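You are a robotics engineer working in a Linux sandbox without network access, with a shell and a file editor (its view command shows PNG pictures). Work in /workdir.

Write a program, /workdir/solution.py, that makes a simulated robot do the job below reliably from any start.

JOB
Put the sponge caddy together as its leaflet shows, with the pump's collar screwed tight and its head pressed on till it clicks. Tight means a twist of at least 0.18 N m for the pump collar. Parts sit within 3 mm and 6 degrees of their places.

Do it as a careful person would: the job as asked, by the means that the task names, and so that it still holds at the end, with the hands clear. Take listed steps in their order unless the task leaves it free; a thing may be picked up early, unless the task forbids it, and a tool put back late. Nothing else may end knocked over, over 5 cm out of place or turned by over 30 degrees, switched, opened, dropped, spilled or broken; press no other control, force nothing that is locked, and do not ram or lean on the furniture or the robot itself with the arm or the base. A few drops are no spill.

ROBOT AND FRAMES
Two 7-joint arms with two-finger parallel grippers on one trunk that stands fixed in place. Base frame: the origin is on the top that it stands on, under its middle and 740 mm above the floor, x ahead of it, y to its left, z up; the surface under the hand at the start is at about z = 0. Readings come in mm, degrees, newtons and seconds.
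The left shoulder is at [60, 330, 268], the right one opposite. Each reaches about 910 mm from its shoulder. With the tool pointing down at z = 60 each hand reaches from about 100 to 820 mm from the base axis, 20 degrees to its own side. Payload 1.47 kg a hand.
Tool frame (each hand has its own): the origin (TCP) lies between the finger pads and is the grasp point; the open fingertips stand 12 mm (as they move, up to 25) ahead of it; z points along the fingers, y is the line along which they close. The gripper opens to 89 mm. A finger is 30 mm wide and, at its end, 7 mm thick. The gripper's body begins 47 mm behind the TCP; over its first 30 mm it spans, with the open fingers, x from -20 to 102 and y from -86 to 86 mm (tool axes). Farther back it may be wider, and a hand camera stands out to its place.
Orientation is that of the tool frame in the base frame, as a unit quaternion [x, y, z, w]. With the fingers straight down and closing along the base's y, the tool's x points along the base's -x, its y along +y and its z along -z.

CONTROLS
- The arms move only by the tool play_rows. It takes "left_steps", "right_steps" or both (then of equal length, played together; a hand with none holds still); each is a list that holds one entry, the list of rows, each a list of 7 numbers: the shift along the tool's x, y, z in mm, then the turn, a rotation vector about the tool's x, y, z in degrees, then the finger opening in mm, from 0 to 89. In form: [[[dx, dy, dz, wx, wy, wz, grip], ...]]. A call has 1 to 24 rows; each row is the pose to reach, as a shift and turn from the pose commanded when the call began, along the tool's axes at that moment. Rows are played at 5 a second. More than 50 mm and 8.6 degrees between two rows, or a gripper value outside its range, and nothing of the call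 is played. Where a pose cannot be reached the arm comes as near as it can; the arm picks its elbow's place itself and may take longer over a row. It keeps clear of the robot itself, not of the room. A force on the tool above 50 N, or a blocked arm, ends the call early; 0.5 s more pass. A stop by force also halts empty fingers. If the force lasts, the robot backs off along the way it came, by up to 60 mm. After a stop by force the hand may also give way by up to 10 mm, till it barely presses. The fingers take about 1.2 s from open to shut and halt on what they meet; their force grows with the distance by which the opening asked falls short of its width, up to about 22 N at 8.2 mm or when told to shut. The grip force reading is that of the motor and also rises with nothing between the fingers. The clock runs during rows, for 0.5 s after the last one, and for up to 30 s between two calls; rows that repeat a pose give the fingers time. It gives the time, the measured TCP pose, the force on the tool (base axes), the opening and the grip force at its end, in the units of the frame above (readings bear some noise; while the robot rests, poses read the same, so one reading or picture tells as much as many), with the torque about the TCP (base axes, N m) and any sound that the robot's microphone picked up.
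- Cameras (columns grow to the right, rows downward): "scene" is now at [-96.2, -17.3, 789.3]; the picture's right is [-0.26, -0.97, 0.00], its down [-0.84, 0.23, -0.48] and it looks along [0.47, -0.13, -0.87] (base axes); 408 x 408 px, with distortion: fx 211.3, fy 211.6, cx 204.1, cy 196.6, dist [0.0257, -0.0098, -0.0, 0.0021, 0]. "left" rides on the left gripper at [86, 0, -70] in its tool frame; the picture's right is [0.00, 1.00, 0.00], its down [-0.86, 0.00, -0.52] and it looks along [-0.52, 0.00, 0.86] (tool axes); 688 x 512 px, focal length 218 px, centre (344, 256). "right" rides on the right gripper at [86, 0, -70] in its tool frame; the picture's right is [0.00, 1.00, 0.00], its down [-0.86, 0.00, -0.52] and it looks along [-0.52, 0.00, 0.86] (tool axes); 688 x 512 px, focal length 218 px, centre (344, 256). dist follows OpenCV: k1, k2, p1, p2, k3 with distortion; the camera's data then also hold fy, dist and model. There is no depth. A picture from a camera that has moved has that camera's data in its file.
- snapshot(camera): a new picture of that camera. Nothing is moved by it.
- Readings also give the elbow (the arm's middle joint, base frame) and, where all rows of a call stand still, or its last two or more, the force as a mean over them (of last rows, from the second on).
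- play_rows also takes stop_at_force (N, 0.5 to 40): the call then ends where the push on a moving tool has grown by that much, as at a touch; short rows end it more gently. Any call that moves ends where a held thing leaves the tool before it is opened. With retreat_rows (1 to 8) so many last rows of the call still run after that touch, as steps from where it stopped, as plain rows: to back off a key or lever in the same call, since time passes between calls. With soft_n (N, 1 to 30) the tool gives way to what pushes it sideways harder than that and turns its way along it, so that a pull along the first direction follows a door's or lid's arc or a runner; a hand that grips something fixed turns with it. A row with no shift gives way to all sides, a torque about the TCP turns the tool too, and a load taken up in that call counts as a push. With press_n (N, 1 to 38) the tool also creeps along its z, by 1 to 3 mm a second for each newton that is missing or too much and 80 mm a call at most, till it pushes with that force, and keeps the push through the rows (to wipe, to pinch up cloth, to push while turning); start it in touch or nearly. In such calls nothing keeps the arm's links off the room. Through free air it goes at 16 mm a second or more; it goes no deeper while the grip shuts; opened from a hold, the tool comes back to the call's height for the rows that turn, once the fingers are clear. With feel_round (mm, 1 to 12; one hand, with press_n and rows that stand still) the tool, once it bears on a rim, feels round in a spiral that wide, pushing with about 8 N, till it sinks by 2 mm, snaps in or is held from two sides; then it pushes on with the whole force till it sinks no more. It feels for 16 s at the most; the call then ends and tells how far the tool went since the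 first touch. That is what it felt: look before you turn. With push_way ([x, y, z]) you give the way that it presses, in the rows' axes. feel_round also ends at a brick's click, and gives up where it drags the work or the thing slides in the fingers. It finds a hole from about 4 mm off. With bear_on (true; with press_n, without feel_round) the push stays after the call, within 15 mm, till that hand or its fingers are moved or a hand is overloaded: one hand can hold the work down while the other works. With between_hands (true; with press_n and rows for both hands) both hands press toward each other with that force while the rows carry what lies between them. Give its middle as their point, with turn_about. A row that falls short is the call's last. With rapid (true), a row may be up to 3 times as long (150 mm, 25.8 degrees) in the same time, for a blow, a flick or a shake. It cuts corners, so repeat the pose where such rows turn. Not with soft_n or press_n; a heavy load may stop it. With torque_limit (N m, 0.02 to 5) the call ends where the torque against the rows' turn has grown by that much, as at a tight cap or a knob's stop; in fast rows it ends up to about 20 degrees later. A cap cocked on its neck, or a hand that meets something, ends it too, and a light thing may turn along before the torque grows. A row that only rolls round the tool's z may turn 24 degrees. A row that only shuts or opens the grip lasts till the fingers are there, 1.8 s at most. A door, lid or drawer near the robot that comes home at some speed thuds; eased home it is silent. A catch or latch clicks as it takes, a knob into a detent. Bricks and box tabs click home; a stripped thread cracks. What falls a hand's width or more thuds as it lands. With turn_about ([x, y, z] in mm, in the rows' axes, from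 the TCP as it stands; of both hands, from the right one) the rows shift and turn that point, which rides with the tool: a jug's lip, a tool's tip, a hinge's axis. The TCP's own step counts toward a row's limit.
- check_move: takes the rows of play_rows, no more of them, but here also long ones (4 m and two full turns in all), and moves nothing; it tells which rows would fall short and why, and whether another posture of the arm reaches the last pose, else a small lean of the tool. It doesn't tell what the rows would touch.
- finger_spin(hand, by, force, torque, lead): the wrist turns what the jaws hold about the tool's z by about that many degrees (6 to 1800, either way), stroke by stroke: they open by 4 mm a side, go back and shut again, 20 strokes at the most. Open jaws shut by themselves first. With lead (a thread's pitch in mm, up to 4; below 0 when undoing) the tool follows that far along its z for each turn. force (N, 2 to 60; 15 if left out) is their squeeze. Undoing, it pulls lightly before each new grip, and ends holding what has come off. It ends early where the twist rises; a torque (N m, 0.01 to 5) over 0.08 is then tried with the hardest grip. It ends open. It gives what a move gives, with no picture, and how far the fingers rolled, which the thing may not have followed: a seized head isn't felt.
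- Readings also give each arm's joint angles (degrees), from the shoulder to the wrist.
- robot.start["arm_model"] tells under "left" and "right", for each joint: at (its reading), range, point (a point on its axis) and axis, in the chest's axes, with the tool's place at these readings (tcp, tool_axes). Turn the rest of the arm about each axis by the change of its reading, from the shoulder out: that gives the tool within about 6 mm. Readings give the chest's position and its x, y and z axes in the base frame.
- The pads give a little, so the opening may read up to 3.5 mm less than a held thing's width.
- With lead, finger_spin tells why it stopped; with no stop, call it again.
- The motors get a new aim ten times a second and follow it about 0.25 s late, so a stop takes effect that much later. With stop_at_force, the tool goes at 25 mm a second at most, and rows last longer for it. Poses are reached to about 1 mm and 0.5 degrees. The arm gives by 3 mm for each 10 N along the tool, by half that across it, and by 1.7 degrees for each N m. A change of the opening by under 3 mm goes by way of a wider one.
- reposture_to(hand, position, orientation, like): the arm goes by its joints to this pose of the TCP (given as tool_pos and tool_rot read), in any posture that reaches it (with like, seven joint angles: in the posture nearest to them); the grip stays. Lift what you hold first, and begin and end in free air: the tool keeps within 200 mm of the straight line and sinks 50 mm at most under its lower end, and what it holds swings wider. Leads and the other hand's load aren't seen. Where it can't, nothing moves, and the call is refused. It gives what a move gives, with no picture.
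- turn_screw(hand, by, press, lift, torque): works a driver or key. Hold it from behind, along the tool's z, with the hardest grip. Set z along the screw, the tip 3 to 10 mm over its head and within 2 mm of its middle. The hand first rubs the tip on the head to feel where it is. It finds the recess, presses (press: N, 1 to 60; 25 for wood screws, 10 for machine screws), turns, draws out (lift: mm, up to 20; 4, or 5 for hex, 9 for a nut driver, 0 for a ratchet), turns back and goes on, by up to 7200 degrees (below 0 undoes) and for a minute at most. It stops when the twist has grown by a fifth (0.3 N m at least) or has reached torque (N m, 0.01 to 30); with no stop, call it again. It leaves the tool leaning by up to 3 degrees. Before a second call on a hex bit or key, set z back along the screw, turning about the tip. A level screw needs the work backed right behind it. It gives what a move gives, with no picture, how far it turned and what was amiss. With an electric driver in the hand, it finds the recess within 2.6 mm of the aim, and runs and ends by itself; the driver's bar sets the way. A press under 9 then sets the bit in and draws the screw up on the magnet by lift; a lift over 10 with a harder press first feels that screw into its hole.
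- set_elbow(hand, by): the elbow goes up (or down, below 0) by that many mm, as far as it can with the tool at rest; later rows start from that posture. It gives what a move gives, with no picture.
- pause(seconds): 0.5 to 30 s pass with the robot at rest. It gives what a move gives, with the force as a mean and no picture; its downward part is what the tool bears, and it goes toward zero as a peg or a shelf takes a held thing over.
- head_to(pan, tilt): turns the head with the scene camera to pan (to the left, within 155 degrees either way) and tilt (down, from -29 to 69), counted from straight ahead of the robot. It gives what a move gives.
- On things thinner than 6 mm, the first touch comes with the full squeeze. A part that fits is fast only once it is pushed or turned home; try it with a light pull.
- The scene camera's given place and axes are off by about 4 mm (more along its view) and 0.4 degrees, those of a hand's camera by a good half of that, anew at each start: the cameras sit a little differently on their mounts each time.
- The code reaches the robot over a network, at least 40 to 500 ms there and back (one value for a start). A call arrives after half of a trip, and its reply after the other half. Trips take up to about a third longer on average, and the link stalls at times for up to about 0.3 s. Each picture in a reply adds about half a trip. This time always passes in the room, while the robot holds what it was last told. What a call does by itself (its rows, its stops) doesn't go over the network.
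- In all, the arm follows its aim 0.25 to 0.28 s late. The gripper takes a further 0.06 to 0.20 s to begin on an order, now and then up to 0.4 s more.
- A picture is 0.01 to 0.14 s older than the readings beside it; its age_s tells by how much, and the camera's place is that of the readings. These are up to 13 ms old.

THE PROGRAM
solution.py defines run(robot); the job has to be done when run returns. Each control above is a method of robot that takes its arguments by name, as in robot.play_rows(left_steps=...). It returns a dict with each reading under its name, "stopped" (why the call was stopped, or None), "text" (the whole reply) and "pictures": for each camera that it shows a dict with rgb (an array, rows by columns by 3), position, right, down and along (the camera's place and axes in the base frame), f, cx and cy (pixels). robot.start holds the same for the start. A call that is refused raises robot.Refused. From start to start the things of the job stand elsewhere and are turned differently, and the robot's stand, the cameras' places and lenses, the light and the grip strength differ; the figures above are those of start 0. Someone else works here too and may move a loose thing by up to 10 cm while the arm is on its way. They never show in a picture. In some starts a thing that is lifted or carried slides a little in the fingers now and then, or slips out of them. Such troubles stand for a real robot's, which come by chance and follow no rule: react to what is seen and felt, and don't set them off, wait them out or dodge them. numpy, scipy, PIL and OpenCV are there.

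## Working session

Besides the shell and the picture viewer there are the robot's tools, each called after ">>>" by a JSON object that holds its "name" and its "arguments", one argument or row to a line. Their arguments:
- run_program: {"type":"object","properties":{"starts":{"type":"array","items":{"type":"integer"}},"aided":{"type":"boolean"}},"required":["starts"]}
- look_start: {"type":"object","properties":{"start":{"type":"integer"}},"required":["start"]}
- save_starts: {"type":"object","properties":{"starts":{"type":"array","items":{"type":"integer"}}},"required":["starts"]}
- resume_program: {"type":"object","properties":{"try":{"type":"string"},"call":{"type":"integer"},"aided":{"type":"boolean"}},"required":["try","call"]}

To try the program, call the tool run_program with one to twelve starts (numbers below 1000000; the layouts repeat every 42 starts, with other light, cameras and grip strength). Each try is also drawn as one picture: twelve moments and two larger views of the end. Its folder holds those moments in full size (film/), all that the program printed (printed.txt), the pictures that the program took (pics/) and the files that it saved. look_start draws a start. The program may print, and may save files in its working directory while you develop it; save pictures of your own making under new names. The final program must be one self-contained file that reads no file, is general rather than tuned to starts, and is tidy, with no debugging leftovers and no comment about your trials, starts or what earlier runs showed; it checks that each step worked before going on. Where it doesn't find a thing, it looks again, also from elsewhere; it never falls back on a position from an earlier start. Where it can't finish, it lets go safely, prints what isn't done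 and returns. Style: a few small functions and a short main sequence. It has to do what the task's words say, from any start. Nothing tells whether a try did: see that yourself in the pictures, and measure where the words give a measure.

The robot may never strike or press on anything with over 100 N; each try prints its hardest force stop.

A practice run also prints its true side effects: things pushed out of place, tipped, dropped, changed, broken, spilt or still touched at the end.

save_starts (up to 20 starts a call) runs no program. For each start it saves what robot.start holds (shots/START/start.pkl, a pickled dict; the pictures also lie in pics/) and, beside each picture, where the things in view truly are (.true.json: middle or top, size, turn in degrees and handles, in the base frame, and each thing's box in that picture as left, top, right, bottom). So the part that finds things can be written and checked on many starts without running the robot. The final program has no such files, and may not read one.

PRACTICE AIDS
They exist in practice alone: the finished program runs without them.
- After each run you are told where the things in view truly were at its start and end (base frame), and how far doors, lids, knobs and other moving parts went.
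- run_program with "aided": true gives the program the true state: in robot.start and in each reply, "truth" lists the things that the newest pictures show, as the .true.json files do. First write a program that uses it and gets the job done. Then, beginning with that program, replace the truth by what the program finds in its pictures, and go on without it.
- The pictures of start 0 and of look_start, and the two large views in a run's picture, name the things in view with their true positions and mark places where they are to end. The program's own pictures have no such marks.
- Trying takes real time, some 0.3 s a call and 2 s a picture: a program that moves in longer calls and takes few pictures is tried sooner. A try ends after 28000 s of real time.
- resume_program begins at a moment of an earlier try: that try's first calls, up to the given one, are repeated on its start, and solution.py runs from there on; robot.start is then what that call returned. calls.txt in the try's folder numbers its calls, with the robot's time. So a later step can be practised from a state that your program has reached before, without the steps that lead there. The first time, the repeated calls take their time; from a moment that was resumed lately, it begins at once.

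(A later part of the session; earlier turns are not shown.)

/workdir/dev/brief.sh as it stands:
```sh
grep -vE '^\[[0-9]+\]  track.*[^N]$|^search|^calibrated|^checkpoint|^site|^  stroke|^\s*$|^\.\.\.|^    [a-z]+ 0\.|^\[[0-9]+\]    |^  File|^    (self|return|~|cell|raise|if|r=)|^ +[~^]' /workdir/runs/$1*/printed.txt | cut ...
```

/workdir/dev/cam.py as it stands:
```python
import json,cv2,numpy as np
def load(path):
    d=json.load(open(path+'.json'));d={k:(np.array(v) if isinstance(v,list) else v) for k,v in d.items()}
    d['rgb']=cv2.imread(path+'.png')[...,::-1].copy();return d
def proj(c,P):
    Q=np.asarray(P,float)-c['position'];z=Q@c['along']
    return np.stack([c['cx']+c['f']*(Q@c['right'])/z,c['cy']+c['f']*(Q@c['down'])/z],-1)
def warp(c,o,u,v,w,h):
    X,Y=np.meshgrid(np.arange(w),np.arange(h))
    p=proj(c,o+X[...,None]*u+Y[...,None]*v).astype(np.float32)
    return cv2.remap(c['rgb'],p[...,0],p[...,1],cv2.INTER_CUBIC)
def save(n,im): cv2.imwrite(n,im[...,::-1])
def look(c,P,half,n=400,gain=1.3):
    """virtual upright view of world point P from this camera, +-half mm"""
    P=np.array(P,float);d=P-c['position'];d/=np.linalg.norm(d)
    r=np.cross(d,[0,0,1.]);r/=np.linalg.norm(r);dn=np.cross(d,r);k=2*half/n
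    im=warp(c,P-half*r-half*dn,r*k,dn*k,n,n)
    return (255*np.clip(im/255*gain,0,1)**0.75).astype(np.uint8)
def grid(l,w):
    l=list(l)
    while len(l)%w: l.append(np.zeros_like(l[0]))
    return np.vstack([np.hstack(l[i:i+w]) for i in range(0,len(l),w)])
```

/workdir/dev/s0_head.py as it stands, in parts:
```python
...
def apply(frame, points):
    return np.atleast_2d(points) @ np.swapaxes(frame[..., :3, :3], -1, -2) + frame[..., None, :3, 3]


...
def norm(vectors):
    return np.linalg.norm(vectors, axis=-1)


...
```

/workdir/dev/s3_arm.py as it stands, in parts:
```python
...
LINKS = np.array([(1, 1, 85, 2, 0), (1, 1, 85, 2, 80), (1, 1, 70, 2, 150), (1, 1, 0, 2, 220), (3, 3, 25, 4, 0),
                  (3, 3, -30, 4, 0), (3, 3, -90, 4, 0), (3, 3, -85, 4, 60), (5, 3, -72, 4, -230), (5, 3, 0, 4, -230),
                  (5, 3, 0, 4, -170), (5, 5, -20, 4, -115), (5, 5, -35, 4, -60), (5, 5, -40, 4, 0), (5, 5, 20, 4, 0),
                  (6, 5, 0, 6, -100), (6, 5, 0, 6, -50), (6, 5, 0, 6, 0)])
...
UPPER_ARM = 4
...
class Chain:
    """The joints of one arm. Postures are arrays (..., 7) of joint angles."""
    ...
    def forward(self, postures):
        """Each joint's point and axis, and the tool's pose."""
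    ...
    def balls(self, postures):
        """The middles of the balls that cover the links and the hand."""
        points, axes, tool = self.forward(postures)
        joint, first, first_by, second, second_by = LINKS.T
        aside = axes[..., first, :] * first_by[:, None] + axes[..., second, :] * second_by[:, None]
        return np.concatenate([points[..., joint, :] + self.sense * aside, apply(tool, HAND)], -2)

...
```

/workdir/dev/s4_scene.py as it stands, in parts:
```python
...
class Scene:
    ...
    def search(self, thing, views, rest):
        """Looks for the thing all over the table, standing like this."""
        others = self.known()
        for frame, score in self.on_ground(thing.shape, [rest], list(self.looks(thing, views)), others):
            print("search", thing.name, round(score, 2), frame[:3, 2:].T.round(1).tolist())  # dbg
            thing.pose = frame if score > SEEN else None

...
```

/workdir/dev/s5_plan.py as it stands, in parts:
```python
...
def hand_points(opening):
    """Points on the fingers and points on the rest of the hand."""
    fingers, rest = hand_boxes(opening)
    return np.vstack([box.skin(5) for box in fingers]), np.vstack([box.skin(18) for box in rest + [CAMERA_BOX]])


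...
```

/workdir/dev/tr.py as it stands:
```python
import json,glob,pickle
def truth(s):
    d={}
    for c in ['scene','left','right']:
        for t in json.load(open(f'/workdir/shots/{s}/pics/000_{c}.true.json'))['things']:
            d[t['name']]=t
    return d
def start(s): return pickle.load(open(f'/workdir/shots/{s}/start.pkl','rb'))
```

```bash
cd /workdir; grep -v "^  track\|^\[[0-9]*\]  track" runs/038_start113/printed.txt | cut -c1-220 | tail -60; ls runs/038_start113; tail -40 runs/038_start113/trace.txt | cut -c1-200
```

```text
   refused [ -16.  -40.    9.  147. -174.  -74.   84.] [ -14.  -41.   21.  145. -166.  -75.   93.] it found no way there; nothing moved
Stopped: the right hand did not get where it should: out of reach. Not done: fit the pan, fit the grid, fit the divider, fit the flask.
Traceback (most recent call last):
  File "solution.py", line 2163, in run
    cell.persist(cell.prepare)
    ~~~~~~~~~~~~^^^^^^^^^^^^^^
  File "solution.py", line 2215, in _ps
    return _persist(self,action)
  File "solution.py", line 1977, in persist
    if action():
       ~~~~~~^^
  File "solution.py", line 2086, in prepare
    self.advance(base, on_table(self.site[None]))
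    ~~~~~~~~~~~~^^^^^^^^^^^^^^^^^^^^^^^^^^^^^^^^^
  File "solution.py", line 1773, in advance
    self.carry_out(thing, plan)
    ~~~~~~~~~~~~~~^^^^^^^^^^^^^
  File "solution.py", line 1797, in carry_out
    if self.make_room([plan.take, plan.leave], cargo, depth) and self.take(thing, plan.take, plan.grip):
       ~~~~~~~~~~~~~~^^^^^^^^^^^^^^^^^^^^^^^^^^^^^^^^^^^^^^^
  File "solution.py", line 1807, in make_room
    self.set_aside(blockers[0], points[points[:, 2] < 130], depth + 1)
    ~~~~~~~~~~~~~~^^^^^^^^^^^^^^^^^^^^^^^^^^^^^^^^^^^^^^^^^^^^^^^^^^^^
  File "solution.py", line 1791, in set_aside
    return self.carry_out(thing, plan, depth)
           ~~~~~~~~~~~~~~^^^^^^^^^^^^^^^^^^^^
  File "solution.py", line 1797, in carry_out
    if self.make_room([plan.take, plan.leave], cargo, depth) and self.take(thing, plan.take, plan.grip):
                                                                 ~~~~~~~~~^^^^^^^^^^^^^^^^^^^^^^^^^^^^^
  File "solution.py", line 2239, in _tk
    r=_take9(self,thing,way,grip);_LIFT[0]+=r;return r
  File "solution.py", line 1834, in take
    if not self.reach_for(thing, way, grip.opening):
           ~~~~~~~~~~~~~~^^^^^^^^^^^^^^^^^^^^^^^^^^
  File "solution.py", line 1814, in reach_for
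    self.travel(arm, way.postures[2], alone)
    ~~~~~~~~~~~^^^^^^^^^^^^^^^^^^^^^^^^^^^^^
  File "solution.py", line 1485, in travel
    self.park(other)
    ~~~~~~~~~^^^^^^^
  File "solution.py", line 1478, in park
    self.travel(arm, self.parking[arm], alone=False)
    ~~~~~~~~~~~^^^^^^^^^^^^^^^^^^^^^^^^^^^^^^^^^^^^^
  File "solution.py", line 1495, in travel
    arm.swing(posture)
    ~~~~~~~~~^^^^^^^^^
  File "solution.py", line 2252, in _sw
    return _swing(self,posture)
  File "solution.py", line 906, in swing
    return self.move(self.chain.forward(posture)[2])
           ~~~~~~~~~^^^^^^^^^^^^^^^^^^^^^^^^^^^^^^^^
  File "solution.py", line 878, in move
    raise Failed(f"the {self.name} hand did not get where it should: {self.stopped or 'out of reach'}")
<run_path>.Failed: the right hand did not get where it should: out of reach
   refused [ -16.  -40.    9.  147. -174.  -74.   84.] [ -14.  -41.   21.  145. -166.  -75.   93.] it found no way there; nothing moved
the right hand did not get where it should: out of reach



............................................................................................................................................................................................................................
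calls.txt
e000.pkl
e001.pkl
e002.pkl
e003.pkl
e004.pkl
e005.pkl
e006.pkl
e007.pkl
e008.pkl
e009.pkl
e010.pkl
e011.pkl
e012.pkl
e013.pkl
e014.pkl
e015.pkl
e016.pkl
film
film.png
pics
printed.txt
solution.py
start.pkl
step1.pkl
trace.txt
v001.pkl
v002.pkl
v003.pkl
v004.pkl
v005.pkl
v006.pkl
v007.pkl
v008.pkl
v009.pkl
v010.pkl
v011.pkl
v012.pkl
v013.pkl
v014.pkl
v015.pkl
v016.pkl
v017.pkl
v018.pkl
v019.pkl
v020.pkl
v021.pkl
v022.pkl
v023.pkl
v024.pkl
v025.pkl
v026.pkl
v027.pkl
v028.pkl
v029.pkl
v030.pkl
v031.pkl
v032.pkl
90 l repo  1 [] -> [249.7, -177.2, 220.5] F [-1.1, -0.2, 0.3] T [0.01, -0.01, -0.04] w 89.0 q [70, 14, 0, 101, 0, 65, 150] 
91 l play  3 [0.1, -0.2, 0.5, 0.1, 0.2, 0.4, 89.0] -> [249.2, -176.7, 219.2] F [0.6, -0.7, 0.2] T [-0.02, -0.01, 0.0] w 89.0 q [70, 14, 0, 101, 0, 65, 149] 
93 l play  5 [0.0, 80.1, -0.2, 0.0, 0.0, -0.1, 89.0] -> [327.7, -191.9, 218.4] F [-0.6, 0.1, 1.2] T [0.0, 0.0, 0.01] w 89.0 q [65, 23, -2, 88, 0, 69, 142] 
95 l repo  1 [] -> [332.6, -251.3, 219.6] F [-0.1, -0.2, 0.1] T [0.0, 0.0, -0.01] w 89.0 q [63, 36, 3, 68, -2, 76, -94] 
96 l play  3 [0.1, -0.3, -0.4, 0.1, 0.2, 0.0, 89.0] -> [332.4, -251.9, 220.3] F [-0.8, 0.5, -0.1] T [0.01, -0.01, 0.0] w 89.0 q [63, 36, 3, 68, -2, 76, -94] 
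98 l play  5 [-0.1, 80.1, 0.0, -0.1, -0.1, 0.0, 89.0] -> [305.1, -176.0, 220.8] F [0.7, 0.7, 0.0] T [-0.02, 0.01, 0.03] w 89.0 q [60, 18, 4, 95, -1, 67, -95] 
100 l repo  1 [] -> [246.0, 551.7, 538.2] F [0.6, -0.5, 0.9] T [-0.02, -0.01, 0.01] w 89.0 q [-51, -21, 1, 84, 0, 117, 0] 
101 l play  3 [0.5, 0.1, 0.1, 0.3, -0.0, 0.2, 89.0] -> [247.0, 552.5, 537.9] F [0.9, 0.1, -0.1] T [0.01, 0.01, -0.01] w 89.0 q [-51, -21, 1, 84, 0, 117, 0] 
102 r repo  1 [] -> [222.1, -342.2, 94.7] F [-1.2, 0.7, 0.4] T [0.0, 0.02, 0.03] w 65.3 q [-41, -26, 28, 162, 18, 72, 0] 
103 r play  3 [-0.3, 0.1, -0.2, -0.1, 0.0, -0.1, 65.0] -> [221.4, -341.8, 94.9] F [0.0, -0.1, 0.6] T [0.01, 0.04, -0.01] w 65.3 q [-40, -26, 28, 162, 18, 72, 0] 
105 r play  1 [-0.0, -0.0, 0.0, 0.0, 0.0, 0.0, 38.4] -> [221.5, -341.8, 94.8] F [0.2, 0.2, -0.3] T [0.01, -0.04, 0.0] w 38.5 q [-40, -26, 28, 162, 18, 72, 0] 
106 r play  12 [-180.1, -0.2, -311.6, -0.1, 0.0, -0.3, 38.4] -> [220.6, -340.9, 456.4] F [-1.3, -0.1, -0.2] T [-0.01, -0.01, -0.03] w 38.5 q [-42, -32, 16, 105, 10, 135, 2] 
107 r repo  1 [] -> [221.1, -281.6, 454.6] F [0.7, 0.5, -0.3] T [0.01, -0.01, 0.02] w 38.5 q [-42, -36, 22, 107, 18, 137, 9] 
107 r repo  1 [] -> [221.1, -281.6, 454.6] F [0.7, 0.5, -0.3] T [0.01, -0.01, 0.02] w 38.5 q [-42, -36, 22, 107, 18, 137, 9] 
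108 r repo  1 [] -> [449.7, -523.7, 655.8] F [0.2, -0.8, 0.6] T [-0.03, 0.01, 0.01] w 38.5 q [-93, -46, 51, 96, 160, -28, 174] 
108 r repo  1 [] -> [449.7, -523.7, 655.8] F [0.2, -0.8, 0.6] T [-0.03, 0.01, 0.01] w 38.5 q [-93, -46, 51, 96, 160, -28, 174] 
109 r repo  1 [] -> [408.3, -267.0, 850.3] F [-0.5, -0.3, -0.9] T [0.02, -0.03, 0.03] w 38.5 q [-76, -48, 39, 120, 1, -58, 103] 
109 r repo  1 [] -> [408.3, -267.0, 850.3] F [-0.5, -0.3, -0.9] T [0.02, -0.03, 0.03] w 38.5 q [-76, -48, 39, 120, 1, -58, 103] 
110 r repo  1 [] -> [461.2, -193.7, 521.1] F [0.7, -0.7, 0.4] T [-0.02, 0.01, 0.01] w 38.5 q [-66, -48, 30, 132, -81, -69, 72] 
110 r repo  1 [] -> [461.2, -193.7, 521.1] F [0.7, -0.7, 0.4] T [-0.02, 0.01, 0.01] w 38.5 q [-66, -48, 30, 132, -81, -69, 72] 
111 r repo  1 [] -> [356.1, -247.8, 357.8] F [-0.7, -0.6, 0.5] T [-0.01, 0.01, 0.02] w 38.5 q [-66, -51, 28, 138, -120, -78, 58] 
111 r repo  1 [] -> [356.1, -247.8, 357.8] F [-0.7, -0.6, 0.5] T [-0.01, 0.01, 0.02] w 38.5 q [-66, -51, 28, 138, -120, -78, 58] 
112 r repo  1 [] -> [276.2, -286.1, 310.0] F [-0.4, 0.3, -0.3] T [0.01, 0.03, 0.02] w 38.5 q [-65, -52, 26, 140, -140, -82, 51] 
112 r repo  1 [] -> [276.2, -286.1, 310.0] F [-0.4, 0.3, -0.3] T [0.01, 0.03, 0.02] w 38.5 q [-65, -52, 26, 140, -140, -82, 51] 
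113 r repo  1 [] -> [232.2, -305.5, 297.3] F [0.3, 0.3, 0.4] T [-0.01, -0.01, 0.01] w 38.5 q [-65, -52, 26, 142, -150, -84, 48] 
113 r repo  1 [] -> [232.2, -305.5, 297.3] F [0.3, 0.3, 0.4] T [-0.01, -0.01, 0.01] w 38.5 q [-65, -52, 26, 142, -150, -84, 48] 
114 r play  4 [-25.0, -41.0, -3.5, 9.1, -5.3, -3.2, 38.4] -> [188.3, -324.8, 291.5] F [-0.2, 0.4, -0.4] T [0.01, -0.01, 0.03] w 38.5 q [-46, -46, 20, 142, -166, -83, 62] 
115 r play  9 [0.3, -0.0, 194.9, -0.1, 0.1, -0.0, 38.4] -> [187.6, -325.5, 254.0] F [-0.5, 0.3, 0.4] T [-0.01, -0.01, 0.0] w 38.5 q [-16, -40, 9, 147, -174, -74, 84] {'right hand out of reach, approac
115 r repo  1 [] -> [187.6, -325.5, 254.0] F [-0.5, 0.3, 0.4] T [-0.01, -0.01, 0.0] w 38.5 q [-16, -40, 9, 147, -174, -74, 84] {'right hand out of reach, approached as far as the arm can': "row 2 (row
116 r play  4 [59.4, -5.3, -0.5, -0.0, 0.0, 0.1, 38.4] -> [187.6, -325.6, 254.2] F [-0.7, 0.1, 0.2] T [-0.01, 0.04, 0.0] w 38.5 q [-16, -40, 9, 147, -174, -74, 84] {'right hand out of reach, approache
117 l play  1 [0.0, -0.0, -0.0, -0.0, -0.0, -0.0, 58.0] -> [247.0, 552.5, 537.9] F [1.0, 0.1, 0.7] T [-0.02, 0.03, 0.0] w 57.7 q [-51, -21, 1, 84, 0, 117, 0] 
117 r repo  1 [] -> [187.6, -325.6, 254.2] F [-0.7, 0.1, 0.2] T [-0.01, 0.04, 0.0] w 38.5 q [-16, -40, 9, 147, -174, -74, 84] {'right hand out of reach, approached as far as the arm can': "row 1 (row 
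118 r play  4 [59.5, -5.3, -0.3, -0.0, 0.0, -0.0, 38.4] -> [187.7, -325.5, 254.2] F [-0.4, 0.1, -0.3] T [0.01, 0.05, 0.04] w 38.5 q [-16, -40, 9, 147, -174, -74, 84] {'right hand out of reach, approac
118 r repo  1 [] -> [187.7, -325.5, 254.2] F [-0.4, 0.1, -0.3] T [0.01, 0.05, 0.04] w 38.5 q [-16, -40, 9, 147, -174, -74, 84] {'right hand out of reach, approached as far as the arm can': "row 1 (row
119 r play  4 [59.4, -5.4, -0.3, -0.0, 0.0, -0.0, 38.4] -> [187.7, -325.5, 254.2] F [-0.2, 0.0, -0.7] T [0.03, -0.03, 0.01] w 38.5 q [-16, -40, 9, 147, -174, -74, 84] {'right hand out of reach, approa
119 r repo  1 [] -> [187.7, -325.5, 254.2] F [-0.2, 0.0, -0.7] T [0.03, -0.03, 0.01] w 38.5 q [-16, -40, 9, 147, -174, -74, 84] {'right hand out of reach, approached as far as the arm can': "row 1 (ro
120 r play  4 [59.4, -5.4, -0.3, -0.0, 0.0, -0.0, 38.4] -> [187.7, -325.5, 254.2] F [0.1, 0.9, 1.1] T [-0.03, 0.02, 0.01] w 38.5 q [-16, -40, 9, 147, -174, -74, 84] {'right hand out of reach, approach
121 l play  3 [-0.4, -0.1, -0.1, -0.1, 0.0, -0.0, 58.0] -> [247.0, 552.5, 537.9] F [0.7, -0.7, 0.5] T [-0.01, 0.01, -0.01] w 57.7 q [-51, -21, 1, 84, 0, 117, 0] 
121 r repo  1 [] -> [187.7, -325.5, 254.2] F [0.1, 0.9, 1.1] T [-0.03, 0.02, 0.01] w 38.5 q [-16, -40, 9, 147, -174, -74, 84] {'right hand out of reach, approached as far as the arm can': "row 1 (row 
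122 r play  4 [59.4, -5.4, -0.3, -0.0, 0.0, -0.0, 38.4] -> [187.7, -325.5, 254.3] F [-0.8, -0.1, -0.3] T [0.02, 0.01, 0.01] w 38.5 q [-16, -40, 9, 147, -174, -74, 84] {'right hand out of reach, approa
```

```bash
cd /workdir; cat dev/fake.py; cat dev/rec.py; cat dev/dv.py | head -120
```

```text
"""kinematic stand-in for the robot, for planner tests"""
from dv import *
class Fake:
    class Refused(Exception): pass
    def __init__(s,n,verbose=False):
        s.start=tr.start(n);s.ch={h:Chain(s.start,h) for h in('left','right')};s.q={h:np.array(s.start[h+'_joint angles']) for h in s.ch};s.w={h:89. for h in s.ch};s.n=0;s.v=verbose
    def reply(s):
        r={'stopped':None,'text':''};s.n+=1
        for h in s.ch:
            T=s.ch[h].forward(s.q[h])[2]
            r.update({h+'_tool_pos':T[:3,3],h+'_tool_rot':Rotation.from_matrix(T[:3,:3]).as_quat(),h+'_joint angles':s.q[h],h+'_gripper_width':s.w[h],h+'_contact_force':np.zeros(3),h+'_wrist_torque':np.zeros(3)})
        return r
    def reposture_to(s,hand,position,orientation,like):
        if s.v: print('  swing',hand,np.round(position),np.round(like))
        s.q[hand]=np.array(like);return s.reply()
    def play_rows(s,**kw):
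        h='left' if 'left_steps' in kw else 'right';c=s.ch[h];T=c.forward(s.q[h])[2]
        for r in kw[h+'_steps'][0]:
            s.q[h]=c.approach(s.q[h][None],(T@pose(r[:3],rot=rotation(r[3:6])))[None],4)[0][0];s.w[h]=r[6]
            if (s.q[h]<c.limits[0]).any() or (s.q[h]>c.limits[1]).any(): print('  !!LIMIT',h,s.q[h].round())
        return s.reply()
    def snapshot(s,camera): 
        p=dict(s.start['pictures'][camera]);F=s.ch[camera].forward(s.q[camera])[2]@cams(0)[camera].mount
        p.update(position=F[:3,3],right=F[:3,0],down=F[:3,1],along=F[:3,2]);return {'pictures':{camera:p}}


# ---- dev recorder
import pickle as _pk
_N=[0];_LOG=[]
_picture=Arm.picture
def _pic(self):
    v=_picture(self);_CALLS[0]+=1;_N[0]+=1;v.number=_N[0]
    _pk.dump(dict(stated=v.stated,opening=v.opening,hand=self.name,focal=v.focal,centre=v.centre,mount=self.camera.mount,shade=self.camera.table_shade,rgb=cv2.imencode('.png',v.rgb)[1]),open(f'v{_N[0]:03d}.pkl','wb'))
    return v
Arm.picture=_pic
def _state(sc): return dict(poses={t.name:(t.pose,t.fitted) for t in sc.things},errors={a.name:a.camera.error.copy() for a in sc.arms},mat=sc.mat,postures={a.name:(a.posture,a.width) for a in sc.arms},loads={a.name:a.load and a.load.name for a in sc.arms})
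def _wrap(name):
    inner=getattr(Scene,name)
    def outer(self,thing,views,*a,**k):
        e=dict(kind=name,thing=thing.name,views=[v.number for v in views],args=a[:2]+([],) if name=='recover' else a,before=_state(self))
        print(f'[{len(_LOG)}]',end='')
        e['result']=inner(self,thing,views,*a,**k);e['after']=_state(self);_LOG.append(e)
        _pk.dump(e,open(f'e{len(_LOG)-1:03d}.pkl','wb'))
        return e['result']
    setattr(Scene,name,outer)
_wrap('track');_wrap('search');_wrap('recover')
_route=Planner.route
def _rt(self,arm,goal,cargo):
    try: return _route(self,arm,goal,cargo)
    except Failed:
        _pk.dump(dict(maps={k:v.astype(np.int32) for k,v in self.terrain.maps.items()},axes=self.terrain.axes,margin=self.terrain.margin,idle=self.idle[arm],hand=arm.name,posture=arm.posture,width=arm.width,goal=goal,cargo=cargo),open('route.pkl','wb'))
        print('route',arm.posture.round(),goal.round());raise
Planner.route=_rt
_run=run
def run(robot):
    import builtins,sys
    lines=[];p=builtins.print
    _run(robot)
    p('\n'*3+'.'*1500)

_persist=Fitter.persist
_C=[0]
def _ps(self,action):
    _C[0]+=1;e=_state(self.scene);e['openings']={a.name:a.opening for a in self.arms}
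    _pk.dump(dict(after=e),open(f'step{_C[0]}.pkl','wb'));_pk.dump(self.left.robot.start,open('start.pkl','wb')) if _C[0]==1 else 0
    print('checkpoint',_C[0],'call',_CALLS[0])
    return _persist(self,action)
Fitter.persist=_ps
_CALLS=[0];_call=Arm.call
def _cl(self,control,**k):
    _CALLS[0]+=1
    try: return _call(self,control,**k)
    except Refused: _CALLS[0]-=1;raise
Arm.call=_cl

_call2=Arm.call
def _cl2(self,control,**k):
    try: return _call2(self,control,**k)
    finally:
        o={a:b for a,b in k.items() if a in('stop_at_force','press_n','feel_round','torque_limit')}
        rows=k.get(self.name+'_steps',[[[]]])[0]
        with open('trace.txt','a') as f:
            print(_CALLS[0],self.name[0],control[:4],o or '',len(rows),np.round(rows[-1],1).tolist(),'->',self.tool[:3,3].round(1).tolist(),'F',self.force.tolist(),'T',self.torque.tolist(),'w',self.width,'q',self.posture.round().astype(int).tolist(),{a:str(b)[:170] for a,b in self.said.items() if b and 'joints allow' not in a and 'stopped ' not in a} or '',file=f)
Arm.call=_cl2
"""dev: load modules into one namespace + helpers"""
import json,glob,pickle,sys,time,os
for f in sorted(glob.glob('/workdir/dev/s[0-9]_*.py')): exec(compile(open(f).read(),f,'exec'))
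np.set_printoptions(precision=2,suppress=True,linewidth=170)
from cam import load,save,grid as mosaic
import tr
_c={}
def cams(s):
    st=tr.start(s)
    return {h:Camera(st['pictures'][h],pose(st[h+'_tool_pos'],rot=Rotation.from_quat(st[h+'_tool_rot']).as_matrix())) for h in('left','right')}
def getview(run,name,cm,opening=89):
    v=View(load(glob.glob(f'/workdir/runs/{run:03d}_*')[0]+'/pics/'+name),cm[name.split('_')[1]],opening);v.name=name;return v
NAMES={'base':'caddy base','pan':'drip pan','grid':'drain grid','divider':'sponge divider','flask':'soap flask','pump':'pump unit','collar':'pump collar','head':'pump head','pot':'brush pot','brush':'knob brush','rail':'rail bow','rail block':'long drilled block','divider block':'slotted block','pump stand':'turned pump stand'}
def shape_of(n): return globals()[n.upper().replace(' ','_')]
def true_poses(s):
    t=tr.truth(s%42);out={}
    for n,m in NAMES.items():
        if m in t:
            x=t[m];f=pose(x['centre'],x['yaw'])@pose(-shape_of(n).middle);f[2,3]=x['foot_top_z'][0];out[n]=f
    return out
class T_:
    def __init__(s,shape,pose): s.shape,s.pose=shape,pose
def edges_of(sh,f,v,others=()):
    P,W=sh.edges(apply(inv(f),v.eye)[0]);P,W=apply(f,P),W@f[:3,:3].T;ok=v.shows(P,v.cover([T_(*o) for o in others]));return P[ok],W[ok]
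def overlay(v,items,centre,half,n=480,others=(),gain=1.2):
    c=v.project(np.array(centre,float))[0];r=half*v.focal/((np.array(centre)-v.eye)@v.frame[:3,2]);k=n/(2*r)
    M=np.array([[k,0,n/2-k*c[0]],[0,k,n/2-k*c[1]]])
    im=cv2.warpAffine(v.rgb,M,(n,n),flags=cv2.INTER_CUBIC);im=(255*np.clip(im/255*gain,0,1)**0.7).astype(np.uint8)
    for sh,f in items:
        P,N=edges_of(sh,f,v,others)
        for p in (v.project(P)-c)*k+n/2: cv2.circle(im,(int(p[0]*8),int(p[1]*8)),8,(255,0,255),-1,cv2.LINE_AA,3)
    return im[::-1,::-1].copy()
def room(s):
    t=tr.truth(s%42);s%=42
    if s==37: return pose((262,-5,0),45)
    tray={0:(205,250),3:(205,250),5:(205,100),27:(305,250),35:(255,250)}.get(s) or t['scrap tray']['centre'][:2]
    return pose((tray[0]+85,tray[1]-395,0))
def run_dir(run,s): return glob.glob(f'/workdir/runs/{run:03d}_start{s}')[0]
def run_start(run,s):
    d=run_dir(run,s);st=tr.start(s if os.path.exists(f'/workdir/shots/{s}') else s%42)
    return st
def survey_views(run,s,count=8):
    d=run_dir(run,s);cm=cams(s)
    fs=[f[:-4] for f in sorted(glob.glob(d+'/pics/*.png')) if '000_' not in f and 'scene' not in f][:count]
    return cm,[View(load(f),cm[f.split('_')[-1]],89) for f in fs]
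class A_:
    def __init__(s,st,name,cam): s.name,s.camera,s.chain,s.load=name,cam,Chain(st,name),None
def offline_scene(run,s):
    cm,views=survey_views(run,s);st=tr.start(s)
    things=make_things();sc=Scene([A_(st,h,cm[h]) for h in cm],list(things.values()),room(s))
    return sc,things,views
def err(th,T):
    f=th.shape.twin(th.pose,T);return np.append((f-T)[:3,3],yaw_of(inv(T)@f)).round(1)

def rdir(run,s=None): return sorted(glob.glob(f'/workdir/runs/{run:03d}_start{"*" if s is None else s}'))[0]
def loadview(d,n,errors):
    r=pickle.load(open(f'{d}/v{n:03d}.pkl','rb'));c=Camera.__new__(Camera);c.mount,c.table_shade,c.error=r['mount'],r['shade'],errors[r['hand']].copy()
    F=r['stated'];v=View(dict(position=F[:3,3],right=F[:3,0],down=F[:3,1],along=F[:3,2],f=r['focal'],cx=r['centre'][0]+.5,cy=r['centre'][1]+.5,rgb=cv2.imdecode(r['rgb'],1)),c,r['opening']);v.hand=r['hand'];v.number=n
    return v
def event(run,k,s=None,when='after'):
    """-> entry, scene (with state), things, views"""
    d=rdir(run,s);e=pickle.load(open(f'{d}/e{k:03d}.pkl','rb'));st=e[when];s=int(d.split('start')[-1])
    views=[loadview(d,n,st['errors']) for n in e['views']];cm=cams(s%42)
    for v in views: cm[v.hand]=v.camera
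    for v in views: v.camera=cm[v.hand]
    for h in cm: cm[h].error=st['errors'][h].copy()
    things=make_things();sc=Scene([A_(tr.start(s%42),h,cm[h]) for h in cm],list(things.values()),st['mat'])
    for n,(p,f) in st['poses'].items():
        if n in things: things[n].pose,things[n].fitted=p,f
    return e,sc,things,views
def show(run,ks,s=None,n=520,half=None,when='after',cols=3,gain=1.2):
    ims=[]
    for k in ks:
        e,sc,th,vs=event(run,k,s,when);t=th[e['thing']]
        im=overlay(vs[-1],[(t.shape,t.pose)],t.middle,half or norm(t.shape.size)*0.62,n,[(o.shape,o.pose) for o in sc.known([t])],gain)
        cv2.putText(im,f"{k} {t.name}",(5,20),0,0.6,(255,255,0),2);ims.append(im)
    while len(ims)%cols: ims.append(ims[0]*0)
    cv2.imwrite('/workdir/dev/a.png',np.vstack([np.hstack(ims[i:i+cols]) for i in range(0,len(ims),cols)])[...,::-1])
```

```bash
cd /workdir; grep -h "out of reach, approached" runs/038_start113/trace.txt | head -3 | cut -c1-420; cat > dev/t50.py <<'EOF'
from dv import *
import re
st=tr.start(0);ch={h[0]:Chain(st,h) for h in('left','right')}
Q=[]
for f in glob.glob('/workdir/runs/03*/trace.txt'):
    for l in open(f):
        m=re.search(r'^\d+ ([lr]) .* q (\[[^\]]*\])',l)
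        if m: Q.append((m[1],tuple(eval(m[2]))))
Q=sorted(set(Q));print(len(Q))
def feats(h,q):
    c=ch[h];b=c.balls(np.array(q,float));tool=c.forward(np.array(q,float))[2]
    hand=b[len(LINKS)-3:]
    col=c.shoulder+np.array([(0,0,z) for z in range(-260,1,40)])
    fine=np.vstack([apply(tool,p) for p in hand_points(60)])
    mast=norm(fine[:,:2]).min()
    return [norm(hand[:,None]-b[:UPPER_ARM+3]).min(),norm(hand[:,None]-col).min(),norm(fine[:,None]-b[:UPPER_ARM+3]).min(),norm(fine[:,None]-col).min(),norm(fine[:,None]-b[7:11]).min(),mast]
F=np.array([feats(*x) for x in Q])
for k in range(6):
    print('feature',k)
    for i in np.argsort(F[:,k])[:6]: print('  ',Q[i],F[i].round())
print('refused')
for q in [(-14,-41,21,145,-166,-75,93),(-67,-53,26,143,-159,-88,44),(46,-25,-44,157,155,-44,-37),(-51,-32,21,161,-165,-50,141),(-69,-32,-11,156,25,67,-120),(77,12,-1,122,10,32,-27),(72,19,0,99,0,62,-99),(77,31,0,63,0,86,-123),(76,31,2,63,-1,85,-83),(64,19,8,98,-3,63,-98),(71,12,3,122,9,33,-29)]:
    print(q,np.round(feats('r',q)),np.round(feats('l',q)))
EOF
cd dev; python3 t50.py
```

```text
115 r play  9 [0.3, -0.0, 194.9, -0.1, 0.1, -0.0, 38.4] -> [187.6, -325.5, 254.0] F [-0.5, 0.3, 0.4] T [-0.01, -0.01, 0.0] w 38.5 q [-16, -40, 9, 147, -174, -74, 84] {'right hand out of reach, approached as far as the arm can': "row 2 (row 2: the arm would meet the robot's body; short by 18.0 mm and 0.0 degrees)"}
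115 r repo  1 [] -> [187.6, -325.5, 254.0] F [-0.5, 0.3, 0.4] T [-0.01, -0.01, 0.0] w 38.5 q [-16, -40, 9, 147, -174, -74, 84] {'right hand out of reach, approached as far as the arm can': "row 2 (row 2: the arm would meet the robot's body; short by 18.0 mm and 0.0 degrees)"}
116 r play  4 [59.4, -5.3, -0.5, -0.0, 0.0, 0.1, 38.4] -> [187.6, -325.6, 254.2] F [-0.7, 0.1, 0.2] T [-0.01, 0.04, 0.0] w 38.5 q [-16, -40, 9, 147, -174, -74, 84] {'right hand out of reach, approached as far as the arm can': "row 1 (row 1: the arm would meet the robot's body; short by 29.0 mm and 0.0 degrees)"}
601
feature 0
   ('r', (-46, -46, 20, 142, -166, -83, 62)) [ 91. 136.  47.  87. 140. 272.]
   ('r', (-65, -52, 26, 142, -150, -84, 48)) [ 98. 162.  54. 118. 137. 286.]
   ('r', (-16, -40, 9, 147, -174, -74, 84)) [108. 112.  66.  67. 167. 269.]
   ('r', (-47, -76, 0, 167, 0, 90, -127)) [109. 118.  57.  82. 213. 354.]
   ('r', (-65, -52, 26, 140, -140, -82, 51)) [123. 198.  80. 160. 143. 300.]
   ('r', (-47, -70, 0, 152, 0, 98, -127)) [149. 158. 101. 112. 199. 356.]
feature 1
   ('r', (-16, -40, 9, 147, -174, -74, 84)) [108. 112.  66.  67. 167. 269.]
   ('r', (-47, -76, 0, 167, 0, 90, -127)) [109. 118.  57.  82. 213. 354.]
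   ('r', (40, -34, -34, 158, 144, -64, 134)) [211. 126. 176.  92. 192. 355.]
   ('r', (39, -37, -31, 154, 146, -70, 132)) [209. 128. 176.  97. 176. 355.]
   ('r', (45, -25, -45, 164, 136, -49, 141)) [238. 131. 194.  98. 228. 366.]
   ('r', (46, -24, -46, 163, 137, -49, 140)) [239. 132. 196. 100. 228. 366.]
feature 2
   ('r', (-46, -46, 20, 142, -166, -83, 62)) [ 91. 136.  47.  87. 140. 272.]
   ('r', (-65, -52, 26, 142, -150, -84, 48)) [ 98. 162.  54. 118. 137. 286.]
   ('r', (-47, -76, 0, 167, 0, 90, -127)) [109. 118.  57.  82. 213. 354.]
   ('r', (-16, -40, 9, 147, -174, -74, 84)) [108. 112.  66.  67. 167. 269.]
   ('r', (-65, -52, 26, 140, -140, -82, 51)) [123. 198.  80. 160. 143. 300.]
   ('r', (-47, -70, 0, 152, 0, 98, -127)) [149. 158. 101. 112. 199. 356.]
feature 3
   ('r', (-16, -40, 9, 147, -174, -74, 84)) [108. 112.  66.  67. 167. 269.]
   ('r', (-47, -76, 0, 167, 0, 90, -127)) [109. 118.  57.  82. 213. 354.]
   ('r', (-46, -46, 20, 142, -166, -83, 62)) [ 91. 136.  47.  87. 140. 272.]
   ('r', (-10, -17, -1, 172, 10, 55, 9)) [206. 132. 159.  92. 269. 336.]
   ('r', (40, -34, -34, 158, 144, -64, 134)) [211. 126. 176.  92. 192. 355.]
   ('r', (-18, -72, 0, 165, 0, 87, 2)) [156. 140. 106.  93. 221. 364.]
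feature 4
   ('r', (-42, -36, 22, 107, 18, 137, 9)) [197. 274. 161. 231. 113. 317.]
   ('r', (-42, -32, 16, 105, 10, 135, 2)) [219. 275. 183. 237. 119. 368.]
   ('r', (-65, -52, 26, 142, -150, -84, 48)) [ 98. 162.  54. 118. 137. 286.]
   ('r', (-46, -46, 20, 142, -166, -83, 62)) [ 91. 136.  47.  87. 140. 272.]
   ('r', (-65, -52, 26, 140, -140, -82, 51)) [123. 198.  80. 160. 143. 300.]
   ('r', (-66, -51, 28, 138, -120, -78, 58)) [182. 274. 148. 238. 154. 331.]
feature 5
   ('r', (63, -1, 9, 144, 1, 37, -34)) [373. 363. 324. 316. 278. 113.]
   ('r', (70, -4, 2, 142, 1, 43, -4)) [370. 357. 321. 314. 283. 115.]
   ('r', (63, 0, 9, 144, 0, 35, -33)) [379. 367. 328. 320. 280. 116.]
   ('r', (63, -5, 9, 141, 1, 44, -34)) [369. 368. 325. 321. 273. 117.]
   ('r', (70, -8, 2, 140, 1, 48, -4)) [367. 359. 319. 315. 278. 117.]
   ('r', (63, -4, 9, 142, 1, 41, -34)) [372. 369. 326. 322. 275. 117.]
refused
(-14, -41, 21, 145, -166, -75, 93) [ 86. 134.  43.  89. 164. 227.] [ 86. 133.  43.  89. 164. 227.]
(-67, -53, 26, 143, -159, -88, 44) [ 66. 140.  17.  91. 126. 272.] [ 66. 140.  17.  91. 126. 272.]
(46, -25, -44, 157, 155, -44, -37) [229. 136. 194. 105. 239. 364.] [229. 136. 194. 105. 239. 364.]
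(-51, -32, 21, 161, -165, -50, 141) [107. 106.  49.  58. 226. 350.] [107. 106.  49.  58. 226. 350.]
(-69, -32, -11, 156, 25, 67, -120) [240. 226. 206. 198. 247. 525.] [240. 226. 206. 197. 247. 525.]
(77, 12, -1, 122, 10, 32, -27) [406. 493. 451. 442. 283. 183.] [406. 493. 451. 442. 283. 183.]
(72, 19, 0, 99, 0, 62, -99) [425. 516. 411. 486. 259. 229.] [425. 515. 411. 486. 259. 229.]
(77, 31, 0, 63, 0, 86, -123) [404. 594. 355. 553. 219. 234.] [404. 594. 355. 553. 219. 233.]
(76, 31, 2, 63, -1, 85, -83) [401. 590. 368. 556. 230. 266.] [401. 590. 368. 556. 230. 266.]
(64, 19, 8, 98, -3, 63, -98) [425. 518. 410. 488. 258. 233.] [425. 517. 410. 488. 258. 233.]
(71, 12, 3, 122, 9, 33, -29) [407. 491. 444. 440. 282. 192.] [407. 491. 444. 440. 282. 192.]
```

```bash
cd /workdir; bash dev/brief.sh 038_start112 | cut -c1-200 | tail -42; cat dev/res.py; cat dev/t48.py
```

```text
the grid slipped out of the fingers; trying again
plan grid  right grip 0.0 cost 1.4 (0, [-46, -10, 0, 167, 0, 23, -80], 0) (0, [-26, -8, 0, 158, 0, 29, 124], 0)
gripped grid 11.9 [-0.7 -0.2 -0.2]
insert grid [-0.2  0.1  0. ] [-0.7 -0.2  0.3] True 
===== fit the divider
plan divider  right grip 0.6 cost 1.2 (1, [-30, 24, 0, 114, -1, 42, -45], 0) (0, [-28, -10, 0, 153, 0, 36, -58], 0)
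gripped divider 3.9 [ 0.2  0.2 -0.3]
FORCED DROP divider [ 479. -564.   85.]
the divider slipped out of the fingers; trying again
set aside divider
plan divider table right grip 4.8 cost 5.8 (15, [-31, 30, 0, 111, 6, 53, 14], 0) (15, [39, 13, 0, 138, -8, 43, -15], 0)
gripped divider 80.0 [-0.7  1.1  2.5]
insert divider [0.3 0.2 0.4] [-0.4  0.7  0.1] True 
the divider could not be taken to its seat from where it lay; trying again
set aside divider
plan divider table right grip 2.3 cost 3.3 (0, [41, 3, 0, 154, 0, 22, -109], 0) (0, [33, 19, 0, 131, 0, 30, -57], 0)
gripped divider 0.0 [-0.5  0.1 -0.6]
the fingers did not get hold of the divider; trying again
set aside divider
plan divider table left grip 2.3 cost 3.5 (0, [59, 26, 0, 120, 0, 34, -151], 0) (0, [73, 27, 0, 117, 0, 35, 73], 0)
the divider could not be taken to its seat from where it lay; trying again
set aside divider
plan divider table left grip 2.8 cost 4.0 (15, [58, 27, 0, 121, -23, 20, -127], 0) (15, [56, 38, 0, 97, -10, 58, -28], 0)
gripped divider 50.0 [-0.3 -0.3  0.4]
insert divider [-0.1 -0.1 -0.4] [0.5 0.4 0. ] True 
the divider could not be taken to its seat from where it lay; trying again
set aside divider
plan divider table right grip 2.3 cost 4.0 (0, [34, 10, 0, 144, 0, 25, 124], 0) (0, [37, 3, 0, 154, 0, 22, 97], 0)
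gripped divider 49.8 [ 0.2 -0.4  0.1]
insert divider [ 0.6  0.6 -0.2] [-0.2 -0.4  0.2] True 
the divider could not be taken to its seat from where it lay; trying again
set aside divider
plan divider table right grip 2.8 cost 4.5 (15, [41, 5, 0, 151, -29, 31, -53], 0) (15, [33, 18, 0, 132, -27, 34, -64], 0)
gripped divider 50.1 [-0.4 -0.8  0. ]
insert divider [ 0.3 -0.3 -0.3] [ 0.3 -0.6  0.4] True 
the divider could not be taken to its seat from where it lay; trying again
set aside divider
plan divider table right grip 2.3 cost 4.4 (0, [72, 12, -35, 144, 16, 26, -97], 0) (0, [37, 3, 0, 155, 0, 22, 37], 0)
gripped divider 0.0 [-2.5 -1.4  9.4]
Stopped: the fingers did not get hold of the divider. Not done: fit the divider, fit the flask.
Traceback (most recent call last):
<run_path>.Failed: the fingers did not get hold of the divider


# ---- dev resume harness
def _resume(robot, d, k, opening={}):
    import os
    d='/workdir/runs/'+d;s=int(d.split('start')[-1])
    st=_pk.load(open(d+'/start.pkl' if os.path.exists(d+'/start.pkl') else f'/workdir/shots/{s}/start.pkl','rb'))
    class R:
        start=st;Refused=robot.Refused
        def __getattr__(self,n): return getattr(robot,n)
    cell=Assembler(R())
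    e=_pk.load(open(f'{d}/e{k:03d}.pkl' if isinstance(k,int) else f'{d}/{k}.pkl','rb'))['after']
    cell.scene=Scene(cell.arms,list(cell.things.values()),e['mat']);cell.parking={arm:cell.parking_posture(arm) for arm in cell.arms}
    r=robot.pause(seconds=0.5)
    for arm in cell.arms:
        arm.note(r);arm.camera.error=e['errors'][arm.name].copy();arm.opening=opening.get(arm.name,e.get('openings',{}).get(arm.name,89.0))
        arm.parked=np.abs(arm.posture-cell.parking[arm]).max()<4
    for n,(p,f) in e['poses'].items():
        t=cell.things[n];t.pose,t.fitted=p,f
        if f and n in LEAFLET_STEPS:
            t.seat=cell.seat(n);t.seat.parent.contents+=(t,)
    return cell


def _carry_on(robot, d, k, last=99, opening={}):
    """resume at checkpoint k (1 = prepare) and go on up to checkpoint last"""
    cell=_resume(robot,d,f'step{k}',opening);_C[0]=k-1
    try:
        for name,action in ([('prepare',cell.prepare)]+list(cell.steps()))[k-1:last]:
            print('=====',name);cell.persist(action)
    except Exception:
        import traceback;traceback.print_exc()
    cell.stand_clear();print('\n'*3+'.'*1500)
from off import *
import off
s=int(sys.argv[1]);name=sys.argv[2];off._S[0]=s;f=F2(s);f.s=s;f.held={}
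cell=Assembler(f);cell.get_bearings();cell.take_stock();th=cell.things[name]
print(th.pose[:2,3].round(),yaw_of(th.pose).round(),cell.scene.mat[:2,3],[(a.chain.shoulder.round()) for a in cell.arms])
tops=cell.scene.heights(cell.scene.known())//32/2
im=cv2.applyColorMap(np.uint8(np.clip(tops*1.6,0,255)),cv2.COLORMAP_TURBO);im[tops==0]=235
for p in apply(th.pose,th.shape.skin): im.reshape(-1,3)[cells_of(p)]=(255,0,255)
im=im[200:600,170:700][::-1,::-1];cv2.imwrite('a.png',cv2.resize(im,None,fx=2,fy=2,interpolation=cv2.INTER_NEAREST))
planner=cell.planner(th.family(),cell.loose(th))
names={t.bit:t.name for t in cell.things.values()};names.update({1:'room',2:'colL',4:'colR'})
from collections import Counter
C=Counter()
for g in th.grips:
    fr=th.shape.twins(th.pose)
    if not over_table(g,fr).any(): continue
    tools=(fr@g.tool)[:,None];lines=np.concatenate([tools,tools@pose([(0,0,-35),(0,0,-70)]),shifted(tools,[40*UP])],1)
    met=int(merged(planner.terrain.meets_hand(lines,g.opening))[0])
    w=[(a.name[0],round(w.cost,1)) for a in cell.arms for w in planner.grip_ways(a,g,fr,[40*UP],fold=True)[:1]]
    print(g.width,g.tool[:3,3].round(),round(np.degrees(np.arccos(-tools[0,0,2,2].clip(-1,1)))),[n for b,n in names.items() if met&b],w)
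```

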